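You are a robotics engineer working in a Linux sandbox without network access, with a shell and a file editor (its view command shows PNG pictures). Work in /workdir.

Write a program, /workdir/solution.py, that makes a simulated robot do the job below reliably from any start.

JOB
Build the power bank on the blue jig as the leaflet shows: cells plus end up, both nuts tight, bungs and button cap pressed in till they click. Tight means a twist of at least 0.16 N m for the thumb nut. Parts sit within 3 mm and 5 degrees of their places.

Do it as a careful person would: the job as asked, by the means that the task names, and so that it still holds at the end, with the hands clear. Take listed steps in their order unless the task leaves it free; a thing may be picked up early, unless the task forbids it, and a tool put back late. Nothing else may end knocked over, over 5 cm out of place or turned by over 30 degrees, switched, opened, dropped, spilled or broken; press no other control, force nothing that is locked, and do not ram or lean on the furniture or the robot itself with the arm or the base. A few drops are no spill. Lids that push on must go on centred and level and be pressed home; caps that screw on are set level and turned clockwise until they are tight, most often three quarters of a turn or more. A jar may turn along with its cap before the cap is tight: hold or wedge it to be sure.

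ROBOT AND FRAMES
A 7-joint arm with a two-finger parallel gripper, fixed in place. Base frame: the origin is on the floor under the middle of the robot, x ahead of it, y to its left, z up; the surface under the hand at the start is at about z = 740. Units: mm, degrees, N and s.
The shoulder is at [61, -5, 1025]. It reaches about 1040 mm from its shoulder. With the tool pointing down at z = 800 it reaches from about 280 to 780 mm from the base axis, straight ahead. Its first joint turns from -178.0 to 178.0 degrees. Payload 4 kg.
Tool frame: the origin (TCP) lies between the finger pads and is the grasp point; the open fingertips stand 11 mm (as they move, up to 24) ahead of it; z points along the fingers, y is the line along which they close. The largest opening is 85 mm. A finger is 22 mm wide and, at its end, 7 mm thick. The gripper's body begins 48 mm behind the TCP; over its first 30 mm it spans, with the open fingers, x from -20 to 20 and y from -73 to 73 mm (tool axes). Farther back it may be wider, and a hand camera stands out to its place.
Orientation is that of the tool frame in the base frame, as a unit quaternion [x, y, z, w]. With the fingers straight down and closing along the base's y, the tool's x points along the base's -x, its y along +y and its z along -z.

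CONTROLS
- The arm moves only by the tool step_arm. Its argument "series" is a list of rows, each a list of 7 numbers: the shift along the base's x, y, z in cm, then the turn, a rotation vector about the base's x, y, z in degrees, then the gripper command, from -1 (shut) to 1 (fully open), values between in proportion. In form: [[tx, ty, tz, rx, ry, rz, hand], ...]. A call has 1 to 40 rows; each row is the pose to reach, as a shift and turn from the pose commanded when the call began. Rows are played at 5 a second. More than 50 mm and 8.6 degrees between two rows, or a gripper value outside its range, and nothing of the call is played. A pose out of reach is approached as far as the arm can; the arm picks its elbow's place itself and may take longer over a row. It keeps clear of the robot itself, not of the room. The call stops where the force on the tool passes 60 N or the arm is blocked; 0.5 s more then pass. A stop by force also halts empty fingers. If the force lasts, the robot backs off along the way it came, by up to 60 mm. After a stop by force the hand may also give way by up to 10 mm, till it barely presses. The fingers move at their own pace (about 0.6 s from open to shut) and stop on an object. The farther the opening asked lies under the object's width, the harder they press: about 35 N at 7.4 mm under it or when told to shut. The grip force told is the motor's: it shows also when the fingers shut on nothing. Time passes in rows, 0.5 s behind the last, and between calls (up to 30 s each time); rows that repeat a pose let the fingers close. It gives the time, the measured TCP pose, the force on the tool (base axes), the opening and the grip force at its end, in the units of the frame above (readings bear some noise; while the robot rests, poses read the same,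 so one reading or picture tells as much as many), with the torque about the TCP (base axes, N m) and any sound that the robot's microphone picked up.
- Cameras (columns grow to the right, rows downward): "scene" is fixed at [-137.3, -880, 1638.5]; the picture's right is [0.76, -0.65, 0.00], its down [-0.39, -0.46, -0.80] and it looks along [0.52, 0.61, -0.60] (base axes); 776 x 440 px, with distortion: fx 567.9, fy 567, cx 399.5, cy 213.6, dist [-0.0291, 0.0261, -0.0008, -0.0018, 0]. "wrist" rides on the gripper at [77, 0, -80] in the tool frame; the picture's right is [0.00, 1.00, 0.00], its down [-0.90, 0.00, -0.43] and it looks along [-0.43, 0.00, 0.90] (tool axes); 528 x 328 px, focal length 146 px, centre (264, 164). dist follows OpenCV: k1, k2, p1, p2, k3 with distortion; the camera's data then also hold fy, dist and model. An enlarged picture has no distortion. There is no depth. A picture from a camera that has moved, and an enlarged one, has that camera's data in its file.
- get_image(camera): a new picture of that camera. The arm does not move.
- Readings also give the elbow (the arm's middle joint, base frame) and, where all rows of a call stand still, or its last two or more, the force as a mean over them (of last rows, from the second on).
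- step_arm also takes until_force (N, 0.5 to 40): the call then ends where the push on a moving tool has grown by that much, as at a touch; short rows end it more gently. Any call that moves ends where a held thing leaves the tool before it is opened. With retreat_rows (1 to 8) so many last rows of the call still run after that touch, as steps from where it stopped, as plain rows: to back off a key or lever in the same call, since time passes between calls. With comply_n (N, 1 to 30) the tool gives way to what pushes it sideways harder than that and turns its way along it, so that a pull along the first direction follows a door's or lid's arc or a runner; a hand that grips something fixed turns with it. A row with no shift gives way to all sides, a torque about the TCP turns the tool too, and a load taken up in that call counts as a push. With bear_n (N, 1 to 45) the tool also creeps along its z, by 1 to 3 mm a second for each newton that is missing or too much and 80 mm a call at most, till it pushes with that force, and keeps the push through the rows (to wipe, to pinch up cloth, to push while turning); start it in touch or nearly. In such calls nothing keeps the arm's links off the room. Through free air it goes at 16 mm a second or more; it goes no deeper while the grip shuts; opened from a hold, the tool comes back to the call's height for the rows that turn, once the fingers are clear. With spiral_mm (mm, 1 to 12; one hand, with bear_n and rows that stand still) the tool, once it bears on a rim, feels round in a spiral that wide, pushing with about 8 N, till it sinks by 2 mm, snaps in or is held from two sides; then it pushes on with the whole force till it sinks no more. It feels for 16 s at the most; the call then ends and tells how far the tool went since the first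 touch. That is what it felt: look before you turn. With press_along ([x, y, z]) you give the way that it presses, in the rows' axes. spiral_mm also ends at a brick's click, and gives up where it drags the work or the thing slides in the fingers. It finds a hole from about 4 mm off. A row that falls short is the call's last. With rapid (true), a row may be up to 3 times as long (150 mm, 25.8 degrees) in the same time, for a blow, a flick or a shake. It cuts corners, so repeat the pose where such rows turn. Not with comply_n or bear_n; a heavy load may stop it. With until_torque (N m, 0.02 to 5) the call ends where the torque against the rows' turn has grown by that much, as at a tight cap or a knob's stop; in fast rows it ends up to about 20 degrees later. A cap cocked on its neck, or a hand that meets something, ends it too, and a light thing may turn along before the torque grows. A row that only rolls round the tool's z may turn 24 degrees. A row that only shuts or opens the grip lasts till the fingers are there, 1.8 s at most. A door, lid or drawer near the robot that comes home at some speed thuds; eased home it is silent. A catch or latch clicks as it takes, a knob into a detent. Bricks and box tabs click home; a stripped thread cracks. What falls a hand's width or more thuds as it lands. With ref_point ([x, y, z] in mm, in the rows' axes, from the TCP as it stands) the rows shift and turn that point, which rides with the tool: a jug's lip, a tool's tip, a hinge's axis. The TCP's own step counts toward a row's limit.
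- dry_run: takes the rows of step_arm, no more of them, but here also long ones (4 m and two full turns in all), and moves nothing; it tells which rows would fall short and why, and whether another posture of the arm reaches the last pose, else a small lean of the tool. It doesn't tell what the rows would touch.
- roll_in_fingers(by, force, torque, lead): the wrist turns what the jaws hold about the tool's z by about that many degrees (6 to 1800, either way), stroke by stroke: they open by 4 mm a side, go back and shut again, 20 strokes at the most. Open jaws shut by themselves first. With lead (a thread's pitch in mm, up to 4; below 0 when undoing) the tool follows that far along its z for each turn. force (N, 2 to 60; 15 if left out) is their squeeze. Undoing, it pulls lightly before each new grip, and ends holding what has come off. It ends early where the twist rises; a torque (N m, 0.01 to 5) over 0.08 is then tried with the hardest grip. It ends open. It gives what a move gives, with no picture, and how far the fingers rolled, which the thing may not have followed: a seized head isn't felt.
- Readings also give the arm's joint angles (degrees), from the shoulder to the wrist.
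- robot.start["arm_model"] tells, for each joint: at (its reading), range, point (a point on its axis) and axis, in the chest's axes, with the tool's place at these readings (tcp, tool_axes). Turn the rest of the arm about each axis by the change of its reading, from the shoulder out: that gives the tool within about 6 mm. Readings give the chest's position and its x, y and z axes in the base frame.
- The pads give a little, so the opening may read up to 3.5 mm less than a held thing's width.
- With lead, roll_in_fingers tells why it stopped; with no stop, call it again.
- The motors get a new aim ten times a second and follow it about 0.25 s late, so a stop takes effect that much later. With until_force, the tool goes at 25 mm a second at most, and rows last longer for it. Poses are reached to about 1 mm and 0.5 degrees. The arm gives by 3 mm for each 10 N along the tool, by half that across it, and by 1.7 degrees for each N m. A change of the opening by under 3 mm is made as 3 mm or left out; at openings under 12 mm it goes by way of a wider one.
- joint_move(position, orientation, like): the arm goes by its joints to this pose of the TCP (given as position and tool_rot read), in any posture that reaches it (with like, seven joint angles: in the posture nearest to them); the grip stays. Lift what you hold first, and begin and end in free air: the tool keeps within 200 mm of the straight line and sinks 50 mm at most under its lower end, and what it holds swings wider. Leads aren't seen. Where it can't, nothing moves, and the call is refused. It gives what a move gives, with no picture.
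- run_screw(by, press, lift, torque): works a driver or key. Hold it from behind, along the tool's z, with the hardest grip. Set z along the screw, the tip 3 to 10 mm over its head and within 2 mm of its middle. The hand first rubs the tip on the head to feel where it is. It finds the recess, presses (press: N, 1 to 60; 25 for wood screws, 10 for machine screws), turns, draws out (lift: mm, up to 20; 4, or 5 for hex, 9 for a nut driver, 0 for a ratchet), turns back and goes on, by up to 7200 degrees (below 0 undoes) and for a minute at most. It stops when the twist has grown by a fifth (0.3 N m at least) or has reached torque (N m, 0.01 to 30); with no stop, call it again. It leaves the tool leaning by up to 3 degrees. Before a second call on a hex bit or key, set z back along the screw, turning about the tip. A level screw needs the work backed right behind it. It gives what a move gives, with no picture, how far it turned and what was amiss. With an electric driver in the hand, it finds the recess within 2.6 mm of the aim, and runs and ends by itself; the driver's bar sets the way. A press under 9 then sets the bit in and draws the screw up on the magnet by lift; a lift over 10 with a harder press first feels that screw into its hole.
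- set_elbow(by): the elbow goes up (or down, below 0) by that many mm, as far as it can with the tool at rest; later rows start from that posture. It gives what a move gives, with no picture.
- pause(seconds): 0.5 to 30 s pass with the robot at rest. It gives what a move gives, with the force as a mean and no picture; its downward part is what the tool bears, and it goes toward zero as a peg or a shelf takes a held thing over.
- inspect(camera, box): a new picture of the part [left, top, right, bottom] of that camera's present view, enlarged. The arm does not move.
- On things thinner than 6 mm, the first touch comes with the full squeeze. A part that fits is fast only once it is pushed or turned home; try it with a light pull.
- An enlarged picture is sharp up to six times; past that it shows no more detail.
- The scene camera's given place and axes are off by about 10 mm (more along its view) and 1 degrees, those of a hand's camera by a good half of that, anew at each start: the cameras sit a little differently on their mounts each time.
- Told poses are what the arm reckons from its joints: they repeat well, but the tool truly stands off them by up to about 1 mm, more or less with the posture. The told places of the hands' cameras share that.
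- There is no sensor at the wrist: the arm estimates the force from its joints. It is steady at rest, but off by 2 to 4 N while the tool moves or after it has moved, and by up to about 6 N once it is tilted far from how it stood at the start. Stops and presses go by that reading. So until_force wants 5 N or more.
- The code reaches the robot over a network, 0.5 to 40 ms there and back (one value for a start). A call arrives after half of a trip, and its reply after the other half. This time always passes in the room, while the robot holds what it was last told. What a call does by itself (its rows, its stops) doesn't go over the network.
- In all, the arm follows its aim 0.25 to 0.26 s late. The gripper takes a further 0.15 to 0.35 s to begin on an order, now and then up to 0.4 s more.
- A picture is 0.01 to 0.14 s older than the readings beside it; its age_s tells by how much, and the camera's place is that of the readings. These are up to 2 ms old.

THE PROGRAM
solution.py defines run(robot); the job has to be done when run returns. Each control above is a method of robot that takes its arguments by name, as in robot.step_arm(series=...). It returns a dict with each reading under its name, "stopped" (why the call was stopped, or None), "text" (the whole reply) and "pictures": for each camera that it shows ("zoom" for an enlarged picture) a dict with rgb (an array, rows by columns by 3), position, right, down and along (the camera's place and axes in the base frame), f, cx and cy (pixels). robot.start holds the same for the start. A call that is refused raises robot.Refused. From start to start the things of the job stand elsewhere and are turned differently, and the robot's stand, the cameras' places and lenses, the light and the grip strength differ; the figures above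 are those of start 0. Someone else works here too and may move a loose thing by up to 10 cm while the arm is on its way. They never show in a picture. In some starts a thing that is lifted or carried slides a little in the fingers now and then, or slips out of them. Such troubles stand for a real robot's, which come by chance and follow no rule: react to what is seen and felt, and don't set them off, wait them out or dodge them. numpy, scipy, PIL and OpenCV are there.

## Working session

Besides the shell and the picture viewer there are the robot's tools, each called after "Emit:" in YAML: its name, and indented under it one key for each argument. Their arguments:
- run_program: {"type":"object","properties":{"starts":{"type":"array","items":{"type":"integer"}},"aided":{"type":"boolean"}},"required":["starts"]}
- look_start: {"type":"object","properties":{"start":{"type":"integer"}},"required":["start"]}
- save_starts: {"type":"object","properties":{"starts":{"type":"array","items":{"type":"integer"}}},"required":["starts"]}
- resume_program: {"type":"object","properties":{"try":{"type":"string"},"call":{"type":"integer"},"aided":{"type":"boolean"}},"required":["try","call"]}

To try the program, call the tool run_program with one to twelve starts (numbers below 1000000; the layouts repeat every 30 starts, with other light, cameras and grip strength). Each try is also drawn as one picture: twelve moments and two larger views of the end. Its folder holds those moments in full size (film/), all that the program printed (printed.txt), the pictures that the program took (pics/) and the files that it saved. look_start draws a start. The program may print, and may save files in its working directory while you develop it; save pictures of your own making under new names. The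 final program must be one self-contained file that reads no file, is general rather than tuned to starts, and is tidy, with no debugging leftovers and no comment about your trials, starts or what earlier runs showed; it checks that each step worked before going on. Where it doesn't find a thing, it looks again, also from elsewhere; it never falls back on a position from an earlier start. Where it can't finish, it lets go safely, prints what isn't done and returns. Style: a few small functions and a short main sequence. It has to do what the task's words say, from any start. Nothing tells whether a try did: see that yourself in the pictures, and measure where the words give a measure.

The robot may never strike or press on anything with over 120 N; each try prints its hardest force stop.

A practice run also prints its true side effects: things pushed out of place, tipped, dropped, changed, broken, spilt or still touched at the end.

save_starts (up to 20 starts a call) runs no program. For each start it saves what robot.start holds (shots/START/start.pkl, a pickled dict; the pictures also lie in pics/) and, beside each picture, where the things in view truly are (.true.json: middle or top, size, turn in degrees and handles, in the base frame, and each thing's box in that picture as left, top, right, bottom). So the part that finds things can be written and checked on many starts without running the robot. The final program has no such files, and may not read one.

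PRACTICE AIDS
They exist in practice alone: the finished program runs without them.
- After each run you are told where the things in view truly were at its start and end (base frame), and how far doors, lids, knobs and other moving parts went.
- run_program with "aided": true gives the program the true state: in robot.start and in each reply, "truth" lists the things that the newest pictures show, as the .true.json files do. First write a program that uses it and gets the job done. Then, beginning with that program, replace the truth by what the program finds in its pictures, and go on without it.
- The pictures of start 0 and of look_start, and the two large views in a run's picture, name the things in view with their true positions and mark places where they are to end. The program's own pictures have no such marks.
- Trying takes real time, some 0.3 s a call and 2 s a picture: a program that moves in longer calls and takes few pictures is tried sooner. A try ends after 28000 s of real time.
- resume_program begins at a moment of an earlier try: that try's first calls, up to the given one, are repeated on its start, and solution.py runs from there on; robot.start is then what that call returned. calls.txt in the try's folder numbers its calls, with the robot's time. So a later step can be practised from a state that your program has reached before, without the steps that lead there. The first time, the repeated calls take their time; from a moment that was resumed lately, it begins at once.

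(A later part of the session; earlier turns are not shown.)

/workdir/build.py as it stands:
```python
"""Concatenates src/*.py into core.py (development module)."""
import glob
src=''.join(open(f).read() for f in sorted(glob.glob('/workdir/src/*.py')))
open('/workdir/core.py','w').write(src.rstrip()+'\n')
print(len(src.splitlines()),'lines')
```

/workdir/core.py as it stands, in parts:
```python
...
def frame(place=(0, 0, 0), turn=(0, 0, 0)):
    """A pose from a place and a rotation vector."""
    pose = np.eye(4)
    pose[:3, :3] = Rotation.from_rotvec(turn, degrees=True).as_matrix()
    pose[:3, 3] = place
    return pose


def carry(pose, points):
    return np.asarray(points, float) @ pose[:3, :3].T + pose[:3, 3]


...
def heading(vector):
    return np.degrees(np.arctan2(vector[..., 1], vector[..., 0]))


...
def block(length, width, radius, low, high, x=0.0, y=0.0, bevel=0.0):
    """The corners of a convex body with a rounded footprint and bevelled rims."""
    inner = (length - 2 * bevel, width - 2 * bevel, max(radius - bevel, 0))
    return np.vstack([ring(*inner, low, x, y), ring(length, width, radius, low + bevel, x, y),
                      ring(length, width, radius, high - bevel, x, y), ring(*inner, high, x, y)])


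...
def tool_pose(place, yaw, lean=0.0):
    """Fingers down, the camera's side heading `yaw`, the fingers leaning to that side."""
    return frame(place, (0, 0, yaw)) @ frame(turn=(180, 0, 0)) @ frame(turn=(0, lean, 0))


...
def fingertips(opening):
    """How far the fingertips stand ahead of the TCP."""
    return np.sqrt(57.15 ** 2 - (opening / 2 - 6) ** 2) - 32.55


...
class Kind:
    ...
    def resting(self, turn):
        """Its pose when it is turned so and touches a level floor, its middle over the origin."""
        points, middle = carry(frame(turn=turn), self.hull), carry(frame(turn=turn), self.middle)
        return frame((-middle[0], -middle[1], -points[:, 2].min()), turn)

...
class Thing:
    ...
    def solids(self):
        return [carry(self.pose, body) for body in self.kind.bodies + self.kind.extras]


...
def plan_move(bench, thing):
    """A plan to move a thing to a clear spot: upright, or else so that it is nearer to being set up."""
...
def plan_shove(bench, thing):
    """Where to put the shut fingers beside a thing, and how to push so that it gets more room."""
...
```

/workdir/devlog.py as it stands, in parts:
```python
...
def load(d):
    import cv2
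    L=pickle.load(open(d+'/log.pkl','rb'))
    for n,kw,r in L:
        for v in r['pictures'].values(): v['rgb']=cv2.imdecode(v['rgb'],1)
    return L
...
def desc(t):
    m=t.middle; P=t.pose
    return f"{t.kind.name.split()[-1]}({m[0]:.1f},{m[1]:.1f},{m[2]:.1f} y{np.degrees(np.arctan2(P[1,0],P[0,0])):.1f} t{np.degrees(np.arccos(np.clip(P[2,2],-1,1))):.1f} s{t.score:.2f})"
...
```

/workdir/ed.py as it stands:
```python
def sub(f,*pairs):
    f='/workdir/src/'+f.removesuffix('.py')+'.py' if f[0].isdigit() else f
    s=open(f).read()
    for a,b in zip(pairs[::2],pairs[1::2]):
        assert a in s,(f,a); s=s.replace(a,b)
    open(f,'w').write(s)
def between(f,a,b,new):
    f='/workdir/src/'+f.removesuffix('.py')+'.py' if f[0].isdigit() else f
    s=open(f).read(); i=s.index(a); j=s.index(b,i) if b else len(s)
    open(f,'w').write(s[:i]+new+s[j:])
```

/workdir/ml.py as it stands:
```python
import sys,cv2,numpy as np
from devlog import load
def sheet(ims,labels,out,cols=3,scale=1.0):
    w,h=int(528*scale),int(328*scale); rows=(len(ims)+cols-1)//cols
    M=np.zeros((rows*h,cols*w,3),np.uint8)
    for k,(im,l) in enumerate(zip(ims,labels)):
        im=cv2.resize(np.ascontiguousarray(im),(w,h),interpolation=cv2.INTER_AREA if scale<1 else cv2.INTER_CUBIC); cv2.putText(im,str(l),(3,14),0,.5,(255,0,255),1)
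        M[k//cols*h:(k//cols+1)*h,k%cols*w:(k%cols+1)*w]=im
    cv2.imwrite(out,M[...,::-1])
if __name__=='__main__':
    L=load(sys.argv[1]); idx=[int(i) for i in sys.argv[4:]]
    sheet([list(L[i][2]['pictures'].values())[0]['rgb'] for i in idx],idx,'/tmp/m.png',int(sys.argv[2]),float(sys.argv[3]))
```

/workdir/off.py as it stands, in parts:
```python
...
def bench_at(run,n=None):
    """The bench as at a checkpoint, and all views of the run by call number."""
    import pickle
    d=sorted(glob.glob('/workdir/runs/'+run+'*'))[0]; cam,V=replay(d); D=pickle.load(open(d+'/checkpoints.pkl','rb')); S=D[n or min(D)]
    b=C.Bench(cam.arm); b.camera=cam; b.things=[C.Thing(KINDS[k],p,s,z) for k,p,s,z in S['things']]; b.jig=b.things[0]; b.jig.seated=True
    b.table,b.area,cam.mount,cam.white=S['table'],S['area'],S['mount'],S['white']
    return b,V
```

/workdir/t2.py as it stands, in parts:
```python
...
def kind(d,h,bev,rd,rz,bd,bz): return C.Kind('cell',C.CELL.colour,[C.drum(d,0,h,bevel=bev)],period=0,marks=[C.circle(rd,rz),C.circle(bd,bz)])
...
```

```bash
cd /workdir && echo == 128 && sed -n '/===== button cap/,$p' runs/030_start128/trace.txt | cut -c1-170 | head -30; grep "stock" runs/030_start128/trace.txt | tr ' ' '\n' | grep -A3 "cap(\|leaflet(" | tr '\n' ' '; echo; echo == 138; sed -n '/===== bung 32/,$p' runs/030_start138/trace.txt | grep -v "vote\|astray" | cut -c1-190 | head -50
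```

```text
== 128
[534] ===== button cap 0
[541] measure cap(833.9,-71.1,749.3 y7.9 t0.2 s0.57) cap(833.9,-71.1,749.3 y-170.7 t0.9 s0.58)
[541] plan 1.96 14 [11, 11] drop 0 tool z [0.4, 0.31, -0.86] [-0.28, -0.41, -0.87] held [8.2, -0.0, 27.79]
[544] hover cap(833.1,-71.7,749.3 y7.9 t0.2 s0.12) [-0.85, -0.58, -0.01]
[545] TROUBLE the button cap has moved
[552] measure cap(829.1,-79.3,751.1 y-55.9 t0.0 s0.11) cap(829.9,-78.7,750.8 y-57.6 t38.9 s0.13)
[558] around False cap(915.4,-27.4,749.1 y7.2 t180.0 s0.35)
[565] measure cap(915.0,-28.1,748.3 y7.7 t179.7 s0.54) cap(914.8,-28.3,748.8 y19.9 t177.5 s0.54)
[565] TROUBLE there is no way to get at the button cap
[572] measure cap(915.4,-28.3,748.5 y12.6 t179.5 s0.55) cap(915.2,-28.5,749.2 y12.5 t175.1 s0.58)
[572] TROUBLE there is no way to get at the button cap
[579] measure cap(915.4,-28.2,748.0 y-2.7 t179.5 s0.55) cap(915.2,-28.4,748.5 y5.9 t177.5 s0.56)
[579] TROUBLE there is no way to get at the button cap
[586] measure cap(915.5,-28.1,748.5 y-4.0 t179.6 s0.53) cap(915.2,-28.4,749.1 y-1.3 t177.3 s0.54)
[586] TROUBLE there is no way to get at the button cap
[593] measure cap(915.3,-28.1,748.4 y-0.3 t179.5 s0.56) cap(915.0,-28.4,749.1 y1.9 t176.2 s0.58)
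[593] TROUBLE there is no way to get at the button cap
leaflet(785.2,70.9,767.1 y93.7 t0.6 s0.47) -- cap(833.5,-70.3,749.0 y0.4 t0.0 s0.53) 
== 138
[965] ===== bung 32
[971] measure bung(806.1,-301.3,747.4 y149.9 t89.7 s0.82) bung(806.0,-301.4,747.5 y150.2 t88.2 s0.80)
[971] plan 4.76 16.0 [11, 11] drop 0.4 tool z [0.43, -0.25, -0.87] [0.31, -0.39, -0.87] held [-7.0, 8.0, 20.3]
[973] hover bung(806.0,-301.4,747.5 y149.7 t89.7 s0.81) [-0.11, -0.17, 0.06]
[975] lower [0] end [0.08, 0.1, 0.05] False [4.6, -0.4, 2.5] [0.17, 1.23, -0.28] 26.9
[976] grip 16.0 25.2 [4.6, -0.4, 2.5]
[980] held 0.75 shift [0.17, 0.05, -0.23] turn [0.02, 0.03, -0.03] 16.0
[980] held 0.81 shift [-2.47, 0.34, 2.9] turn [0.03, 8.16, -0.02] 16.0
[982] held 0.72 shift [0.24, 0.03, -0.26] turn [0.02, 0.04, -0.02] 16.0
[982] held 0.79 shift [-2.18, 0.32, 2.61] turn [0.02, 7.53, -0.02] 16.0
[984] lower [1.4, -6.0] end [0.65, 0.15, 0.9] True [3.8, -0.5, 2.5] [0.23, 0.82, -0.19] 16.0
[993] measure bung(341.9,-350.1,746.5 y-50.4 t89.6 s0.82) bung(341.9,-350.1,746.5 y-50.4 t90.1 s0.83)
[993] plan 6.29 19.0 [11, 11] drop 0 tool z [-0.49, -0.41, -0.77] [0.28, 0.71, -0.64] held [6.26, -0.0, 31.78]
[996] hover bung(342.0,-349.7,746.5 y-50.3 t89.6 s0.80) [0.08, 0.39, 0.02]
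[998] lower [0] end [-0.07, -0.63, -0.24] False [1.4, 4.6, 1.1] [-0.51, 0.03, 0.2] 29.9
[999] grip 18.9 22.3 [1.4, 4.7, 1.0]
[1003] held 0.81 shift [0.51, -0.15, 0.22] turn [0.0, 0.02, -0.0] 18.9
[1003] held 0.81 shift [0.41, -0.17, 0.35] turn [-0.0, 0.2, -0.0] 18.9
[1005] held 0.72 shift [0.55, -0.13, 0.24] turn [0.0, 0.01, -0.0] 18.9
[1005] held 0.72 shift [0.45, -0.15, 0.38] turn [-0.0, 0.17, 0.0] 18.9
[1007] lower [1, -6] end [-0.12, -0.29, 0.15] True [-0.7, 2.3, 4.0] [-0.35, 0.31, -0.24] 18.9
[1016] measure bung(343.4,-349.4,748.5 y158.5 t0.3 s0.88) bung(343.4,-349.4,748.5 y158.6 t0.6 s0.87)
[1016] plan 2.32 12 [11, 11] drop 0 tool z [0.01, 0.0, -1.0] [0.0, -0.0, -1.0] held [0.0, -0.0, 35.6]
[1018] hover bung(343.0,-349.5,748.4 y158.2 t0.3 s0.86) [-0.39, -0.12, -0.03]
[1020] lower [0] end [0.37, -0.48, -0.23] False [0.4, 0.4, 1.5] [-0.15, 0.33, -0.18] 22.8
[1021] grip 12.1 26.0 [1.1, 0.7, 1.3]
[1024] INJECT [427.4, -280.8, 936.0] 2.0
[1025] TROUBLE injected: the held thing left the tool
[1035] around False bung(532.9,-0.9,760.3 y86.2 t0.0 s0.32)
[1041] measure bung(540.8,7.0,869.3 y155.5 t0.0 s0.29) bung(540.8,7.0,869.3 y155.5 t0.0 s0.29)
[1041] around False bung(522.5,-8.7,761.8 y-171.1 t90.0 s0.27)
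[1047] measure bung(511.1,-2.4,869.2 y-0.1 t0.0 s0.34) bung(531.2,-18.7,752.0 y-86.4 t141.1 s0.28)
[1047] around False bung(519.2,-36.7,760.5 y89.0 t180.0 s0.17)
[1053] measure bung(525.5,-28.8,870.8 y87.6 t90.0 s0.29) bung(525.5,-28.8,870.8 y87.6 t90.0 s0.29)
[1053] around True bung(522.5,-8.7,761.8 y-162.8 t90.0 s0.27)
[1059] measure bung(510.6,-2.2,869.2 y-0.1 t0.0 s0.34) bung(532.7,-15.7,753.1 y-84.4 t121.4 s0.24)
[1059] around True bung(592.4,-47.1,749.8 y24.8 t90.0 s0.21)
[1059] around True bung(534.3,-126.4,861.3 y1.4 t180.0 s0.20)
[1094] stock jig(546.6,-95.2,746.3 y90.0 t0.0 s0.72) cradle(547.2,-94.8,764.4 y90.0 t0.0 s0.74) cell(547.2,-147.3,789.7 y90.0 t0.0 s0.72) cell(547.2,-126.3,789.7 y90.0 t0.0 s0.72) cell(547.2
[1101] measure bung(498.3,-150.2,760.3 y89.9 t180.0 s0.19) bung(498.4,-149.5,751.9 y81.3 t142.6 s0.22)
[1107] measure bung(511.1,-191.0,748.7 y90.0 t179.8 s0.23) bung(509.9,-191.1,752.8 y91.7 t164.1 s0.26)
[1113] measure bung(509.7,-17.5,760.0 y90.7 t180.0 s0.18) bung(509.6,-13.8,751.0 y-87.2 t141.4 s0.20)
[1119] measure bung(534.0,-26.9,882.8 y48.6 t90.0 s0.29) bung(534.0,-26.9,882.8 y48.6 t90.0 s0.29)
[1129] measure bung(500.9,-63.6,748.3 y89.4 t180.0 s0.26) bung(499.2,-63.6,748.3 y89.5 t166.7 s0.29)
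[1135] measure bung(511.1,-12.1,751.4 y-89.9 t180.0 s0.18) bung(509.8,-13.4,751.2 y-87.8 t144.9 s0.21)
[1141] measure bung(498.3,-132.6,748.2 y92.5 t180.0 s0.25) bung(500.0,-132.1,748.2 y92.7 t175.3 s0.24)
[1147] measure bung(533.6,-146.8,881.3 y81.8 t180.0 s0.29) bung(528.6,-151.0,753.1 y-90.3 t162.5 s0.31)
[1153] measure bung(534.0,-26.9,881.3 y171.8 t180.0 s0.29) bung(534.0,-26.9,881.3 y171.8 t180.0 s0.29)
[1184] stock jig(546.6,-95.2,746.3 y90.0 t0.0 s0.72) cradle(547.2,-94.8,764.4 y90.0 t0.0 s0.74) cell(547.2,-147.3,789.7 y90.0 t0.0 s0.72) cell(547.2,-126.3,789.7 y90.0 t0.0 s0.72) cell(547.2
[1190] measure bung(583.7,0.2,747.6 y89.9 t179.9 s0.26) bung(584.1,0.2,748.0 y90.1 t165.8 s0.30)
```

```bash
cd /workdir && rm -f /tmp/m.png && cat vs.py | head -20; sed -n 535,546p runs/030_start128/calls.txt | cut -c1-160; python - <<'EOF'
import sys; sys.path.insert(0,'/workdir')
import pickle, numpy as np
L=pickle.load(open('runs/030_start128/log.pkl','rb'))
for i in range(535,548):
    n,kw,r=L[i]
    if n!='inspect': print(i,n,np.round(r['position']),np.round(r['joint angles']),r['wrist_force'],r['opening'],r['stopped'])
EOF
python vs.py 030_start128 3 0.8 541 544 552
```

```text
"""vs.py run cols scale names... : sheet of annotated views"""
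import sys,glob,cv2
from ml import sheet
d=sorted(glob.glob('/workdir/runs/'+sys.argv[1]+'*'))[0]; F=[]
for a in sys.argv[4:]:
    lo,_,hi=a.partition('-'); F+=[f for f in sorted(glob.glob(d+'/v*.jpg')) if int(lo)<=int(f.split('/v')[-1][:4])<=int(hi or lo)]
sheet([cv2.imread(f)[...,::-1] for f in F],[f.split('/v')[-1][:-4] for f in F],'/tmp/m.png',int(sys.argv[2]),float(sys.argv[3]))
535 1312.9 s step_arm
536 1313.8 s step_arm
537 1313.8 s inspect
538 1317.2 s step_arm
539 1317.2 s inspect
540 1320.5 s step_arm
541 1320.5 s inspect
542 1326.9 s step_arm
543 1331.5 s step_arm
544 1331.5 s inspect
545 1333.0 s step_arm
546 1337.6 s step_arm
535 step_arm [ 722. -236.  866.] [-22.  52.  -1.  60.  -4.  54.  18.] [-0.4, 0.7, 1.1] 34.5 None
536 step_arm [ 720. -236.  842.] [-22.  54.  -1.  61.  -4.  50.  18.] [-0.3, 0.6, 0.7] 34.5 None
538 step_arm [719. -60. 861.] [-4. 44.  2. 80. -2. 36.  1.] [1.2, 0.7, 1.0] 34.5 None
540 step_arm [753. 113. 842.] [ 13.  54.   5.  61.   0.  50. -16.] [0.6, 0.5, 1.8] 34.5 None
542 step_arm [689.  11. 916.] [  2.  52.  15.  50. -22.  83. -69.] [-1.2, -0.1, 0.7] 25.2 None
543 step_arm [829. -76. 798.] [  -9.   66.   17.   50.  -49.   54. -103.] [-0.8, -0.8, 1.4] 25.2 None
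545 step_arm [828. -76. 829.] [  -9.   64.   17.   49.  -48.   57. -105.] [-0.7, 0.3, -0.8] 25.2 None
546 step_arm [ 670. -152.  917.] [-10.  52.  14.  49. -14.  82. -40.] [-0.6, 1.7, 0.8] 25.2 None
547 step_arm [ 721. -236.  842.] [-22.  54.  -0.  61.  -5.  51.  19.] [1.1, 0.1, 1.0] 25.2 None
```

View /tmp/m.png

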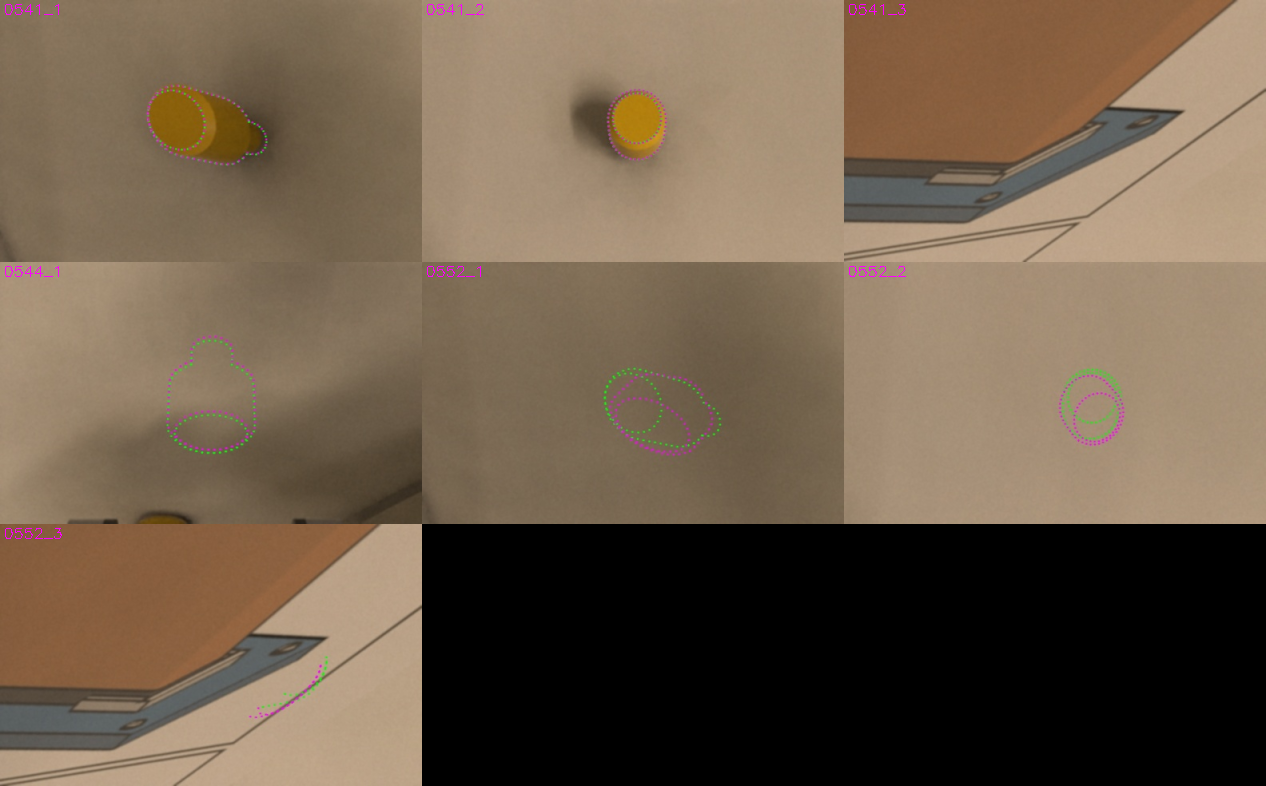

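```bash
cd /workdir && rm -f /tmp/m.png && cat off.py && python vs.py 030_start128 3 0.8 565 && python - <<'EOF'
import cv2
a=cv2.imread('/tmp/m.png'); import glob
F=sorted(glob.glob('/workdir/runs/030_start128/film/*')); print(F[-4:])
b=cv2.imread([f for f in F if 'scene' in f][-1] if any('scene' in f for f in F) else F[-1])
import numpy as np
b=cv2.resize(b,None,fx=a.shape[1]/b.shape[1],fy=a.shape[1]/b.shape[1])
cv2.imwrite('/tmp/m.png',np.vstack([a,b]))
EOF
```

```text
"""Offline helpers: rebuild views from a logged run."""
import glob,types,numpy as np,cv2
from devlog import load
from ml import sheet
import core as C
def replay(d):
    L=load(d); robot=types.SimpleNamespace(start=L[0][2]); arm=C.Arm(robot); cam=C.Camera(arm); out={}
    for i,(n,kw,r) in enumerate(L):
        if 'position' in r: arm.note(r)
        if 'zoom' in r['pictures'] and kw.get('camera')=='wrist': out[i]=C.View(cam,r['pictures']['zoom']); out[i].i=i; out[i].raw=r['pictures']['zoom']['rgb']
    return cam,out
def survey(s):
    cam,v=replay(glob.glob(f'/workdir/runs/01[12]_start{s}')[0]); v=list(v.values()); return cam,v[:15],v[15:]
X,Y=np.mgrid[1000:150:-1,780:-700:-1]
def ortho(views,z=745):
    P=np.dstack([X,Y,np.full(X.shape,z)]); best=np.full(X.shape,9.); out=np.zeros(X.shape+(3,),np.uint8)
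    for v in views:
        p=v.project(P).astype(np.float32); d=(abs(p-(264,164))/(264,164)).max(2); m=(d<best)&(d<1); best[m]=d[m]
        out[m]=cv2.remap(v.raw,p[...,0],p[...,1],cv2.INTER_LINEAR)[m]
    return out
def draw(v,things,crop=None):
    im=v.raw.copy()
    for t in things:
        if (C.carry(C.inv(v.eye),t.middle)[2]<20): continue
        P,n,rim=v.outline(t.kind,t.pose,90); P=C.carry(t.pose,P)
        for p in v.project(P[v.shows(P)]): cv2.circle(im,tuple((p*16).astype(int)),6,(255,0,255),-1,cv2.LINE_AA,4)
    if crop:
        c=v.project(things[0].middle); im=cv2.getRectSubPix(im,(crop,crop*328//528),tuple(map(float,c)))
    return im
def desc(t): 
    m=t.middle; return f"{t.kind.name[-6:]}({m[0]:.1f},{m[1]:.1f},{m[2]:.1f}) yaw{C.heading(t.pose[:3,0]):.1f} tilt{C.angle(t.pose[:3,2],C.UP):.0f} s{t.score:.2f}"
def calibrated(s):
    cam,vs,cs=survey(s)
    cam.white=np.median(np.vstack([v.rgb[::8,::8].reshape(-1,3) for v in vs]),0).astype(np.float32)
    p=next(C.spots(C.JIG,vs,np.array([(400,-300),(700,400)]),750,[])); jig=C.search(C.JIG,[v for v in vs if v.shows(p[None],-30)[0]],p,40,[740])
    near=[v for v in vs if v.shows(jig.middle[None],-30)[0]]
    jig=C.calibrate(cam,jig,cs+near)
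    return cam,vs,cs,jig
def bench_of(s):
    cam,vs,cs,jig=calibrated(s); b=C.Bench(cam.arm); b.camera=cam; jig.pose[2,3]=740; b.jig=jig; b.things=[jig]; b.area=jig.middle[:2]+C.TABLE
    return b,vs
KINDS={k.name:k for k in vars(C).values() if isinstance(k,C.Kind)}
def known(s):
    import pickle
    b,vs=bench_of(s); b.things=[C.Thing(KINDS[n],p,sc) for n,p,sc in pickle.load(open(f'/tmp/things{s}.pkl','rb'))]; b.jig=b.things[0]; return b,vs
def bench_at(run,n=None):
    """The bench as at a checkpoint, and all views of the run by call number."""
    import pickle
    d=sorted(glob.glob('/workdir/runs/'+run+'*'))[0]; cam,V=replay(d); D=pickle.load(open(d+'/checkpoints.pkl','rb')); S=D[n or min(D)]
    b=C.Bench(cam.arm); b.camera=cam; b.things=[C.Thing(KINDS[k],p,s,z) for k,p,s,z in S['things']]; b.jig=b.things[0]; b.jig.seated=True
    b.table,b.area,cam.mount,cam.white=S['table'],S['area'],S['mount'],S['white']
    return b,V
['/workdir/runs/030_start128/film/08_757s.png', '/workdir/runs/030_start128/film/09_1009s.png', '/workdir/runs/030_start128/film/10_1242s.png', '/workdir/runs/030_start128/film/11_1459s.png']
```

View /tmp/m.png

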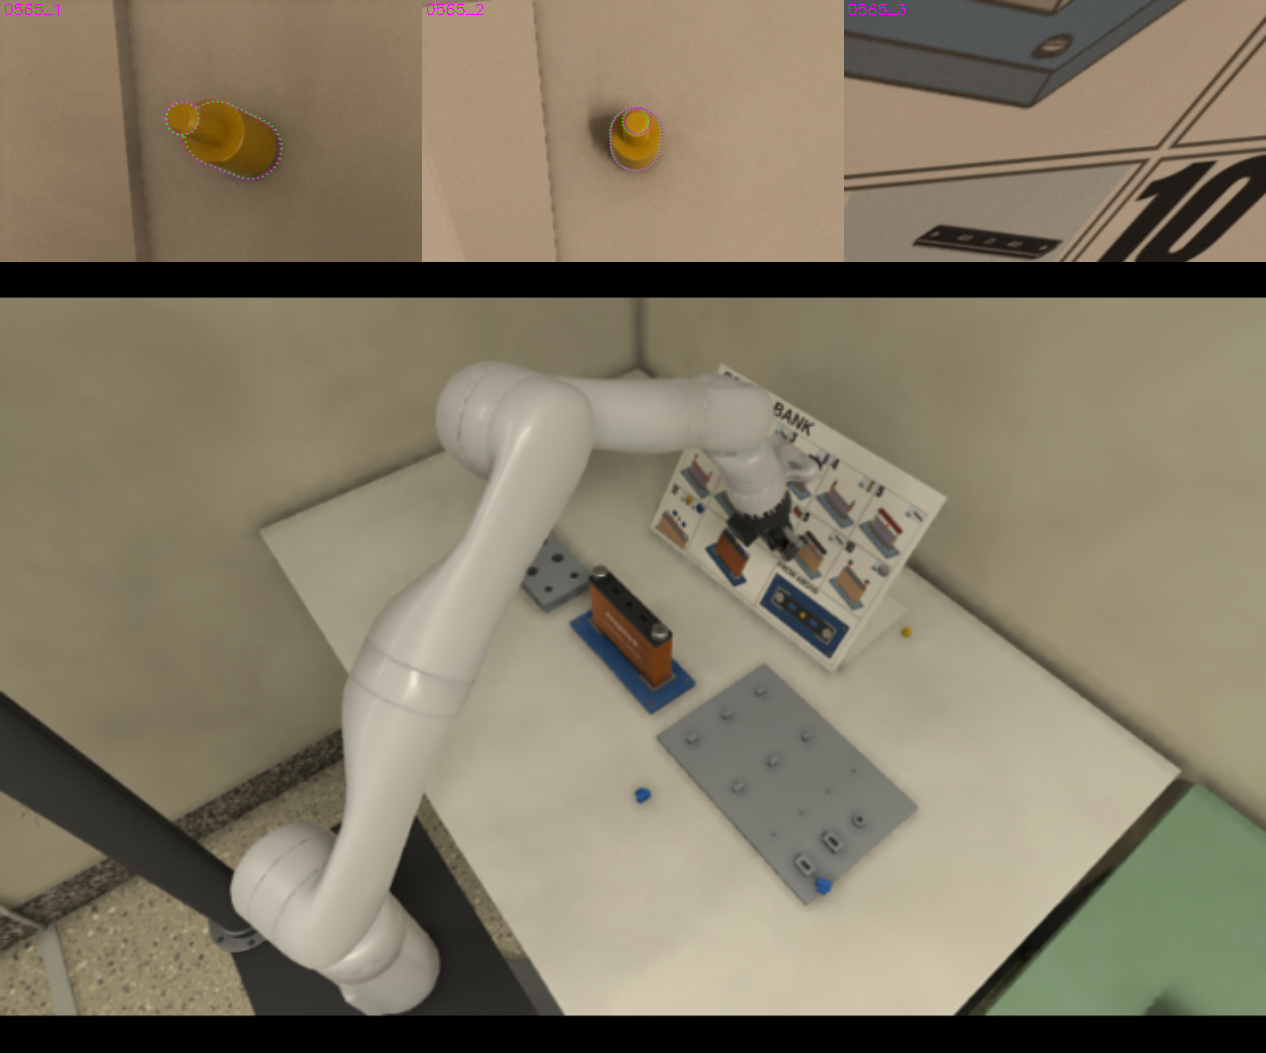

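```bash
cd /workdir && cat > t_far.py <<'EOF'
import sys,time; sys.path.insert(0,'/workdir')
import numpy as np, core as C, off
from devlog import desc
b,V=off.bench_at('030_start128',534)
print([desc(t) for t in b.things if not t.seated])
cap=[t for t in b.things if t.kind is C.CAP][0]
L=[t for t in b.things if t.kind is C.LEAFLET][0]
P=np.vstack(L.solids()); print(P.min(0).round(),P.max(0).round())
for x,y in ((915,-28),(915,-60),(900,-28),(880,-28),(930,-100),(900,-300),(930,-250),(880,-400)):
    cap.pose=C.frame((x,y,740))@C.CAP.resting(C.OVER)
    t=time.time(); p=C.plan_move(b,cap)
    try: s=C.plan_shove(b,cap)[1].round()
    except C.Trouble: s=None
    print(x,y,p and (round(p.cost,1),p.grasp[:3,2].round(2)),s,round(time.time()-t,1))
import pickle
pickle.dump([(t.kind.name,t.pose,t.score,t.seated) for t in b.things],open('/tmp/b128.pkl','wb'))
EOF
python t_far.py
```

```text
['leaflet(785.2,70.9,767.1 y93.7 t0.6 s0.47)', 'tray(590.4,-82.1,745.3 y-90.0 t0.2 s0.52)', 'rack(535.4,454.2,751.5 y89.9 t0.3 s0.57)', 'bung(416.2,6.7,747.7 y1.7 t90.1 s0.61)', 'bung(514.6,-230.6,754.4 y115.4 t90.0 s0.58)', 'cap(833.5,-70.3,749.0 y0.4 t0.0 s0.53)']
[741. -22. 708.] [955. 409. 987.]
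915 -28 None None 7.0
915 -60 (np.float64(8.9), array([ 0.61,  0.61, -0.5 ])) [23. 13.  0.] 7.6
900 -28 None None 7.0
880 -28 None None 6.8
930 -100 (np.float64(7.3), array([ 0.75,  0.43, -0.5 ])) [-12.  44.   0.] 7.4
900 -300 (np.float64(7.3), array([ 0.61, -0.61, -0.5 ])) [-40.  23.   0.] 7.1
930 -250 (np.float64(7.3), array([ 0.61, -0.61, -0.5 ])) [ 0. 46.  0.] 6.7
880 -400 (np.float64(7.3), array([ 0.87, -0.  , -0.5 ])) [-40.  23.   0.] 6.7
```

```bash
cd /workdir && rm -f /tmp/m.png; sed -n '/===== bung 32/,$p' runs/030_start138/trace.txt | grep -v "vote\|astray\|stock" | cut -c1-150 | tail -22; python - <<'EOF'
import cv2,glob,numpy as np
F=sorted(glob.glob('/workdir/runs/030_start138/film/*')); print(F[-5:])
a=cv2.imread(F[-1]); cv2.imwrite('/tmp/m.png',cv2.resize(a,None,fx=1.5,fy=1.5))
EOF
```

```text
[1379] measure bung(525.2,-67.3,869.3 y100.7 t0.0 s0.20) bung(527.3,-49.6,751.1 y88.4 t120.5 s0.23)
[1385] measure bung(533.5,-26.7,882.8 y19.5 t90.0 s0.29) bung(530.1,-32.3,753.9 y89.0 t150.3 s0.29)
[1391] measure bung(518.5,-77.9,784.3 y89.9 t180.0 s0.16) bung(526.7,-86.4,749.8 y-90.2 t141.9 s0.20)
[1401] measure bung(520.9,-88.1,760.3 y-0.8 t180.0 s0.15) bung(526.8,-92.3,749.8 y-89.4 t141.8 s0.20)
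[1407] measure bung(530.3,-60.9,869.3 y-179.7 t180.0 s0.19) bung(527.4,-50.7,751.7 y83.0 t112.7 s0.22)
[1445] measure bung(580.8,-191.0,746.4 y89.8 t90.6 s0.23) bung(583.1,-192.0,745.3 y90.1 t151.6 s0.23)
[1451] measure bung(575.6,-27.4,879.3 y100.5 t90.0 s0.29) bung(575.6,-27.4,879.3 y100.5 t90.0 s0.29)
[1457] measure bung(562.1,-163.8,751.9 y89.8 t180.0 s0.33) bung(563.3,-167.1,751.9 y91.8 t144.9 s0.30)
[1463] measure bung(558.2,-4.5,860.6 y90.0 t180.0 s0.33) bung(558.6,-3.7,860.5 y84.9 t156.1 s0.36)
[1469] measure bung(582.8,-134.3,752.7 y90.0 t179.8 s0.18) bung(582.9,-134.2,751.7 y89.7 t177.1 s0.18)
[1475] measure bung(575.6,-27.4,881.3 y81.8 t0.0 s0.29) bung(575.6,-27.4,881.3 y81.8 t0.0 s0.29)
[1481] measure bung(561.9,-159.9,751.6 y90.0 t180.0 s0.34) bung(563.4,-160.0,751.6 y92.0 t147.0 s0.31)
[1487] measure bung(556.7,-5.0,867.4 y89.9 t179.9 s0.35) bung(557.1,-4.3,867.5 y84.7 t155.4 s0.38)
[1493] measure bung(582.1,-122.1,748.3 y89.9 t0.0 s0.25) bung(583.5,-133.7,750.8 y84.1 t151.7 s0.36)
[1535] measure bung(582.8,-190.6,745.3 y90.3 t0.2 s0.24) bung(583.7,-190.9,749.0 y87.9 t163.2 s0.25)
[1541] measure bung(583.9,0.3,747.4 y90.0 t179.9 s0.25) bung(583.7,-1.2,750.8 y-86.6 t156.6 s0.27)
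[1547] measure bung(575.1,6.7,869.3 y98.2 t180.0 s0.29) bung(575.1,6.7,869.3 y98.2 t180.0 s0.29)
[1553] measure bung(569.1,-142.0,748.3 y89.3 t0.0 s0.46) bung(569.8,-140.9,749.9 y-86.5 t15.5 s0.46)
[1559] measure bung(561.9,-161.5,751.2 y90.0 t180.0 s0.35) bung(563.2,-161.6,751.2 y92.2 t145.9 s0.31)
[1565] measure bung(568.0,-141.7,748.6 y-89.1 t0.0 s0.44) bung(570.2,-141.2,748.6 y-85.1 t22.4 s0.42)
[1571] measure bung(583.8,0.2,747.4 y-90.1 t179.9 s0.25) bung(583.6,-1.0,750.4 y-86.1 t155.7 s0.28)
[1577] measure bung(583.0,-121.7,751.5 y90.2 t179.8 s0.19) bung(584.1,-122.1,746.8 y90.1 t166.8 s0.18)
['/workdir/runs/030_start138/film/07_1267s.png', '/workdir/runs/030_start138/film/08_1562s.png', '/workdir/runs/030_start138/film/09_2251s.png', '/workdir/runs/030_start138/film/10_2789s.png', '/workdir/runs/030_start138/film/11_3424s.png']
```

View /tmp/m.png

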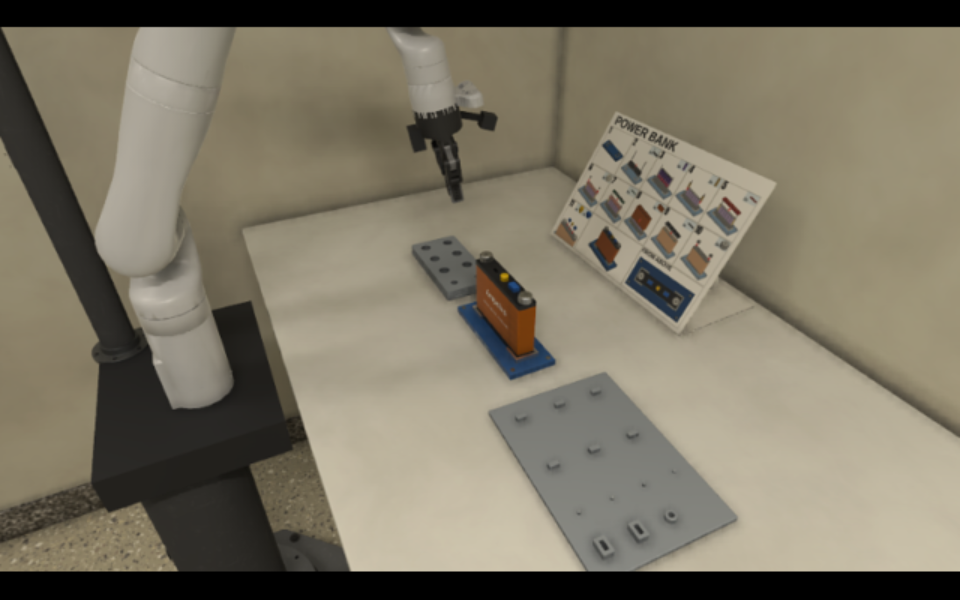

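```bash
cd /workdir && rm -f /tmp/m.png; python - <<'EOF'
import cv2,glob,numpy as np,pickle
F=sorted(glob.glob('/workdir/runs/030_start138/film/*')); print([f.split('/')[-1] for f in F])
a=cv2.imread('/workdir/runs/030_start138/film.png'); print(a.shape)
h=a.shape[0]
cv2.imwrite('/tmp/m.png',a[int(h*0.55):])
L=pickle.load(open('runs/030_start138/log.pkl','rb'))
for i in range(1020,1030):
    n,kw,r=L[i]
    if n!='inspect': print(i,n,np.round(r['position']),np.round(r['tool_rot'],2),r['opening'],r['stopped'],r.get('heard'))
print([(i,r.get('heard')) for i,(n,kw,r) in enumerate(L) if i>1020 and r.get('heard')])
EOF
```

```text
['00_0s.png', '01_52s.png', '02_144s.png', '03_291s.png', '04_451s.png', '05_703s.png', '06_981s.png', '07_1267s.png', '08_1562s.png', '09_2251s.png', '10_2789s.png', '11_3424s.png']
(1000, 1280, 3)
1020 step_arm [ 343. -350.  776.] [ 0.98 -0.19  0.   -0.  ] 22.8 None None
1021 step_arm [ 343. -350.  776.] [ 0.98 -0.19  0.01 -0.  ] 12.1 None None
1022 step_arm [ 343. -350.  798.] [ 0.98 -0.19  0.01 -0.  ] 12.1 None None
1023 step_arm [ 427. -281.  937.] [ 0.93 -0.37  0.    0.  ] 26.0 None thud
1024 step_arm [ 427. -281.  936.] [ 0.93 -0.37  0.    0.  ] 2.0 None thud
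1025 step_arm [ 427. -280.  967.] [ 0.93 -0.37  0.    0.  ] 2.0 None None
1026 step_arm [ 157. -448.  983.] [ 0.94 -0.32  0.08  0.03] 2.0 None None
1028 step_arm [ 316. -195. 1000.] [ 0.94 -0.32  0.12  0.04] 2.0 None None
1029 step_arm [ 316. -196. 1000.] [ 0.94 -0.32  0.12  0.04] 2.0 None None
[(1023, 'thud'), (1024, 'thud')]
```

View /tmp/m.png

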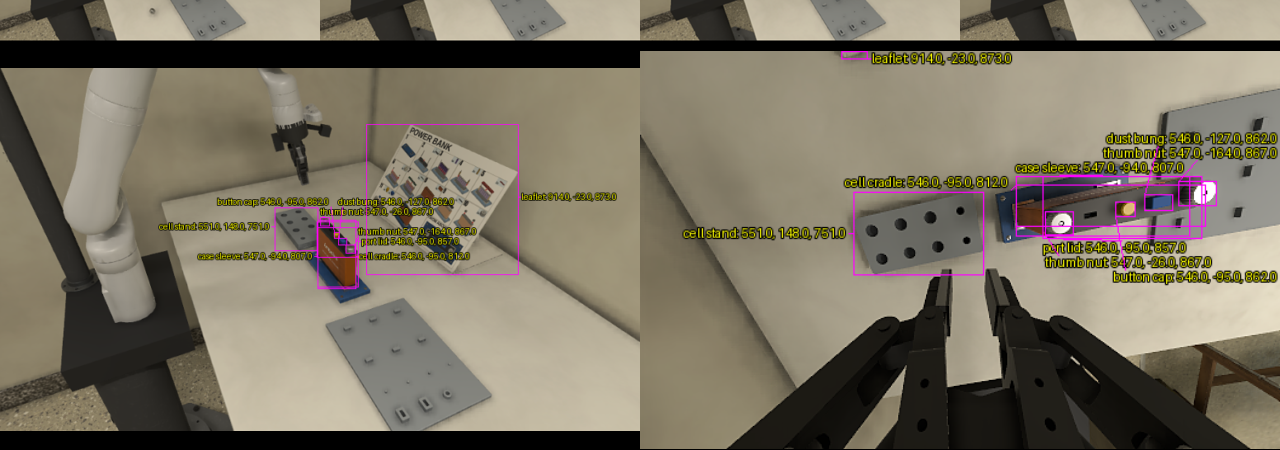

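```bash
cd /workdir && for s in 129 134 138 132 136; do echo "== $s"; grep -B9 -A3 "TROUBLE it is not in its place" runs/030_start$s/trace.txt | grep -v "vote\|astray\|hover\|plan\|held\|guide" | cut -c1-150; done | head -70
```

```text
== 129
[57] measure cradle(702.5,99.2,751.6 y106.5 t0.2 s0.72) cradle(702.4,99.1,751.6 y106.5 t0.2 s0.71)
[62] lower [0] end [0.01, -0.13, -0.21] False [-0.3, 1.4, 2.7] [-0.24, -0.12, 0.08] 37.2
[63] grip 26.0 27.9 [-0.3, 1.4, 2.5]
[66] INJECT [545.4, 123.9, 883.1] 16.8
[68] confirm cradle(545.3,105.0,763.4 y89.6 t0.0 s0.16) [-0.29, -0.03, 0.02]
[74] measure cradle(562.5,109.8,765.7 y79.9 t97.3 s0.30) cradle(561.6,108.2,771.6 y79.2 t103.7 s0.57)
[74] confirm again cradle(545.5,104.6,763.2 y89.7 t0.0 s0.16) cradle(561.6,108.2,771.6 y79.2 t103.7 s0.57)
[74] TROUBLE it is not in its place
[84] around False cradle(563.6,109.6,767.7 y77.7 t97.1 s0.37)
[90] measure cradle(562.0,107.1,767.2 y80.0 t97.1 s0.30) cradle(561.6,108.0,771.9 y79.2 t103.8 s0.61)
--
[189] lower [0] end [0.15, 0.12, 0.05] False [-0.4, 0.7, 1.7] [0.11, -0.2, 0.21] 28.7
[190] grip 18.0 23.5 [-0.4, 0.4, 1.8]
[193] INJECT [546.3, 74.3, 957.5] 10.0
[195] confirm cell(545.8,74.2,788.6 y90.0 t0.0 s0.16) [-0.64, 0.38, -0.08]
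[201] measure cell(546.9,53.7,788.9 y31.2 t0.2 s0.76) cell(547.0,53.9,788.7 y27.4 t0.6 s0.76)
[201] confirm again cell(546.7,72.5,787.1 y90.0 t0.0 s0.17) cell(546.9,53.7,788.9 y31.2 t0.2 s0.76)
[201] TROUBLE it is not in its place
[211] around False cell(480.7,132.0,750.5 y92.0 t90.1 s0.43)
[217] measure cell(481.3,130.6,750.4 y-91.2 t90.1 s0.29) cell(480.9,130.5,756.0 y-93.5 t103.2 s0.63)
== 134
[57] measure cradle(712.2,104.8,752.0 y99.0 t0.0 s0.66) cradle(712.2,104.8,752.0 y99.0 t0.0 s0.66)
[62] lower [0] end [0.28, 0.37, 0.15] False [1.7, 0.3, -0.5] [-0.15, -0.02, 0.09] 37.2
[63] grip 26.1 23.3 [2.4, 0.9, -0.1]
[66] INJECT [545.5, 124.2, 861.2] 16.8
[68] confirm cradle(546.1,105.3,763.5 y90.1 t0.0 s0.16) [0.01, 0.18, -0.15]
[74] measure cradle(543.3,102.9,751.0 y90.6 t0.1 s0.18) cradle(541.7,102.4,777.4 y92.8 t18.7 s0.19)
[74] confirm again cradle(546.1,105.8,763.4 y89.8 t0.0 s0.18) cradle(543.3,102.9,751.0 y90.6 t0.1 s0.18)
[74] TROUBLE it is not in its place
[80] around False cradle(575.1,127.6,767.0 y99.5 t97.3 s0.37)
[90] measure cradle(574.9,127.6,767.1 y99.8 t97.3 s0.29) cradle(573.5,124.5,771.4 y100.8 t103.7 s0.62)
== 138
[282] lower [0] end [0.7, -0.06, -0.68] False [2.0, -0.4, 3.1] [0.13, 0.68, 0.09] 28.7
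[283] grip 18.4 24.4 [2.1, -0.5, 3.0]
[287] INJECT [547.1, -40.4, 961.4] 10.0
[289] confirm cell(547.0,-42.9,789.6 y90.0 t0.0 s0.17) [-0.11, -0.64, -0.1]
[295] measure cell(546.2,-64.5,783.4 y11.5 t0.1 s0.31) cell(546.1,-64.8,783.6 y9.2 t0.9 s0.38)
[295] confirm again cell(547.2,-42.8,789.5 y90.0 t0.0 s0.14) cell(546.1,-64.8,783.6 y9.2 t179.1 s0.38)
[295] TROUBLE it is not in its place
[301] around False cell(631.5,-30.9,749.9 y94.5 t90.1 s0.73)
[307] measure cell(631.1,-31.6,750.1 y-85.4 t90.1 s0.68) cell(631.1,-31.6,750.1 y-85.3 t90.1 s0.67)
== 132
[372] measure spacer(344.4,-121.9,744.3 y-1.1 t0.4 s0.66) spacer(344.3,-121.9,744.3 y1.3 t2.6 s0.65)
[376] lower [0] end [0.75, -0.03, -0.09] False [0.4, 1.0, 1.1] [-0.15, 0.1, 0.09] 22.8
[377] grip 12.0 24.0 [0.4, 1.0, 1.3]
[380] INJECT [549.1, 36.5, 961.8] 2.1
[382] confirm spacer(547.7,35.1,834.8 y90.1 t0.0 s0.17) [0.93, -1.04, -0.29]
[388] measure spacer(548.1,35.5,778.4 y79.9 t90.0 s0.28) spacer(547.1,35.7,778.5 y76.9 t73.9 s0.25)
[388] confirm again spacer(547.3,36.2,834.5 y90.1 t0.0 s0.12) spacer(548.1,35.5,778.4 y79.9 t90.0 s0.28)
[388] TROUBLE it is not in its place
[394] around False spacer(514.9,-7.4,744.3 y-2.7 t0.0 s0.61)
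[400] measure spacer(514.8,-7.3,744.3 y-3.5 t0.2 s0.72) spacer(514.8,-7.3,744.3 y-4.2 t0.6 s0.72)
== 136
[505] lower [0] end [0.19, -0.09, 0.42] False [-2.5, -1.1, 0.6] [0.02, -0.37, -0.03] 18.0
[506] grip 7.2 33.1 [-2.6, 0.2, 0.8]
[510] INJECT [516.6, 70.8, 961.3] 0.0
[512] confirm board(546.7,104.9,840.6 y89.9 t0.0 s0.13) [-0.07, 0.18, 0.01]
[518] measure board(547.2,105.3,839.3 y89.9 t0.0 s0.17) board(547.1,105.3,839.2 y89.9 t1.1 s0.17)
[518] confirm again board(547.1,105.2,839.5 y89.9 t0.0 s0.17) board(547.2,105.3,839.3 y89.9 t0.0 s0.17)
[518] TROUBLE it is not in its place
[524] around False board(438.5,30.0,740.2 y128.2 t0.2 s0.70)
[531] measure board(438.6,30.2,740.5 y128.2 t0.9 s0.78) board(438.6,30.2,740.5 y128.2 t1.5 s0.78)
```

```bash
cd /workdir && cat > /tmp/e3.py <<'EOF'
import sys; sys.path.insert(0,'/workdir')
from ed import sub, between
sub('60_plan','''    for yaw, turned, lean in product(range(0, 360, 15), range(0, 360, 90), (0, 25, -25, 45, -45)):
''','''    tilts = [(25, 0), (-25, 0), *product((0, 45, -45), (0, 35, -35))]
    for yaw, turned, (lean, roll) in product(range(0, 360, 15), range(0, 360, 90), tilts):
''','''        tool = tool_pose(thing.middle, yaw + turned, lean) @ frame((-lean / 9, 0, -fingertips(0)))
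''','''        tool = tool_pose(thing.middle, yaw + turned, lean) @ frame(turn=(roll, 0, 0))
        tool = tool @ frame((-lean / 9, 0, -fingertips(0)))
''')
EOF
python /tmp/e3.py && python build.py && sed -i 's/try: s=C.plan_shove(b,cap)\[1\].round()/try: s=C.plan_shove(b,cap); s=(s[1].round(),s[0][:3,2].round(2),s[0][:3,3].round())/' t_far.py && python t_far.py | tail -8
```

```text
1651 lines
915 -28 None None 8.1
915 -60 (np.float64(8.9), array([ 0.61,  0.61, -0.5 ])) (array([23., 13.,  0.]), array([ 0.61,  0.35, -0.71]), array([882., -79., 767.])) 9.9
900 -28 None (array([-46.,   0.,   0.]), array([ 0.57,  0.58, -0.58]), array([912., -46., 775.])) 9.0
880 -28 None None 8.4
930 -100 (np.float64(7.3), array([ 0.75,  0.43, -0.5 ])) (array([-12.,  44.,   0.]), array([ 0.68,  0.18, -0.71]), array([ 915., -125.,  769.])) 8.8
900 -300 (np.float64(7.3), array([ 0.61, -0.61, -0.5 ])) (array([-40.,  23.,   0.]), array([ 0.61, -0.35, -0.71]), array([ 911., -307.,  767.])) 8.5
930 -250 (np.float64(7.3), array([ 0.61, -0.61, -0.5 ])) (array([ 0., 46.,  0.]), array([ 0.71, -0.  , -0.71]), array([ 909., -270.,  769.])) 8.3
880 -400 (np.float64(7.3), array([ 0.87, -0.  , -0.5 ])) (array([-40.,  23.,   0.]), array([ 0.61, -0.35, -0.71]), array([ 891., -407.,  767.])) 8.3
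```

```bash
cd /workdir && cat > /tmp/lf.py <<'EOF'
import sys,pickle; sys.path.insert(0,'/workdir')
import numpy as np, core as C
T={128:(848,203,-86),129:(910,42,-88),130:(890,195,-92),131:(872,200,-86),132:(896,164,-92),133:(905,150,-90),134:(900,49,-93),135:(921,201,-89),136:(887,50,-95),137:(916,-32,-90),138:(914,-23,-88),139:(953,7,-90)}
for s,(x,y,a) in T.items():
    D=pickle.load(open(f'/workdir/runs/030_start{s}/checkpoints.pkl','rb')); S=D[min(D)]
    for k,p,sc,z in S['things']:
        if k=='leaflet': print(s,C.carry(C.inv(p),(x,y,873)).round(),round(C.heading(p[:3,0])-180-a,1),round(sc,2),p[2,3].round())
print(C.carry(C.SLOPE,[(118,148.5,0),(118,148.5,20)]))
EOF
python /tmp/lf.py; grep -h -A12 '"leaflet"' shots/0/pics/*scene*.true.json 2>/dev/null | tr -d ' \n' | cut -c1-300
```

```text
128 [128. -93. 145.] -0.3 0.47 728.0
129 [121. -89. 147.] -0.2 0.62 729.0
130 [127. -90. 146.] 0.4 0.51 728.0
131 [118. -90. 146.] -0.3 0.48 729.0
132 [121. -89. 147.] -0.3 0.59 729.0
133 [119. -87. 147.] -0.2 0.56 729.0
134 [119. -91. 146.] -0.0 0.46 728.0
135 [125. -88. 147.] -0.1 0.53 729.0
136 [119. -90. 146.] -0.0 0.49 728.0
137 [ 110. -109.  144.] 4.3 0.39 727.0
138 [121. -87. 146.] -0.4 0.47 728.0
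139 [121. -85. 146.] -0.3 0.6 730.0
[[118.         -74.25       128.60477246]
 [118.         -91.57050808 118.60477246]]
```

```bash
cd /workdir && rm -f /tmp/m.png && python - <<'EOF'
import sys; sys.path.insert(0,'/workdir')
from ed import sub
sub('25_kinds','block(420, 30, 0, 0, 40, 118, up)','block(420, 30, 0, 0, 40, 121, up)')
import cv2,glob,numpy as np
ims=[]
for s in (129,131,132,133,136,137,138,130):
    F=sorted(glob.glob(f'/workdir/runs/030_start{s}/film/*')); a=cv2.imread(F[-1])
    b=a.astype(int); m=((b[...,2]-b[...,0]>70)&(b[...,2]-b[...,1]>45)).astype(np.uint8)
    n,l,st,c=cv2.connectedComponentsWithStats(m); k=1+st[1:,4].argmax()
    im=cv2.resize(cv2.getRectSubPix(a,(80,90),tuple(c[k])),None,fx=3.6,fy=3.6,interpolation=cv2.INTER_CUBIC); cv2.putText(im,str(s),(5,20),0,.7,(255,0,255),2); ims.append(im)
cv2.imwrite('/tmp/m.png',np.vstack([np.hstack(ims[:4]),np.hstack(ims[4:])]))
EOF
for s in 129 131 132 133 136 137 138; do echo $s $(grep "measure sleeve" runs/030_start$s/trace.txt | sed 's/.*measure sleeve([^t]*t\([0-9]*\).*/\1/' | tr '\n' ' '); done
```

```text
129 1 0 90 0
131 0 0 90 90 90 90 90 0
132 0 90 0
133 0 90 0
136 0 90 0
137 0 91 90 0 90 90 90 90 0
138 0 90 0Traceback (most recent call last):
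  File "<stdin>", line 9, in <module>
ValueError: attempt to get argmax of an empty sequence
```

View /tmp/m.png

```text
The path /tmp/m.png does not exist. Please provide a valid path.
```

```bash
cd /workdir && rm -f /tmp/m.png && python - <<'EOF'
import sys; sys.path.insert(0,'/workdir')
import cv2,glob,numpy as np,pickle
ims=[]
for s in (129,131,132,133,136,137,138,130):
    L=pickle.load(open(f'runs/030_start{s}/log.pkl','rb'))
    F=sorted(glob.glob(f'/workdir/runs/030_start{s}/film/*')); a=cv2.imread(F[-1])
    h=cv2.cvtColor(a,cv2.COLOR_BGR2HSV); m=((h[...,0]<17)&(h[...,1]>130)&(h[...,2]>40)).astype(np.float32)
    c=cv2.minMaxLoc(cv2.GaussianBlur(m,(0,0),9))[3]
    im=cv2.resize(cv2.getRectSubPix(a,(80,90),c),None,fx=3.6,fy=3.6,interpolation=cv2.INTER_CUBIC); cv2.putText(im,str(s),(5,20),0,.7,(255,0,255),2); ims.append(im)
cv2.imwrite('/tmp/m.png',np.vstack([np.hstack(ims[:4]),np.hstack(ims[4:])]))
EOF
```

```text
(no output)
```

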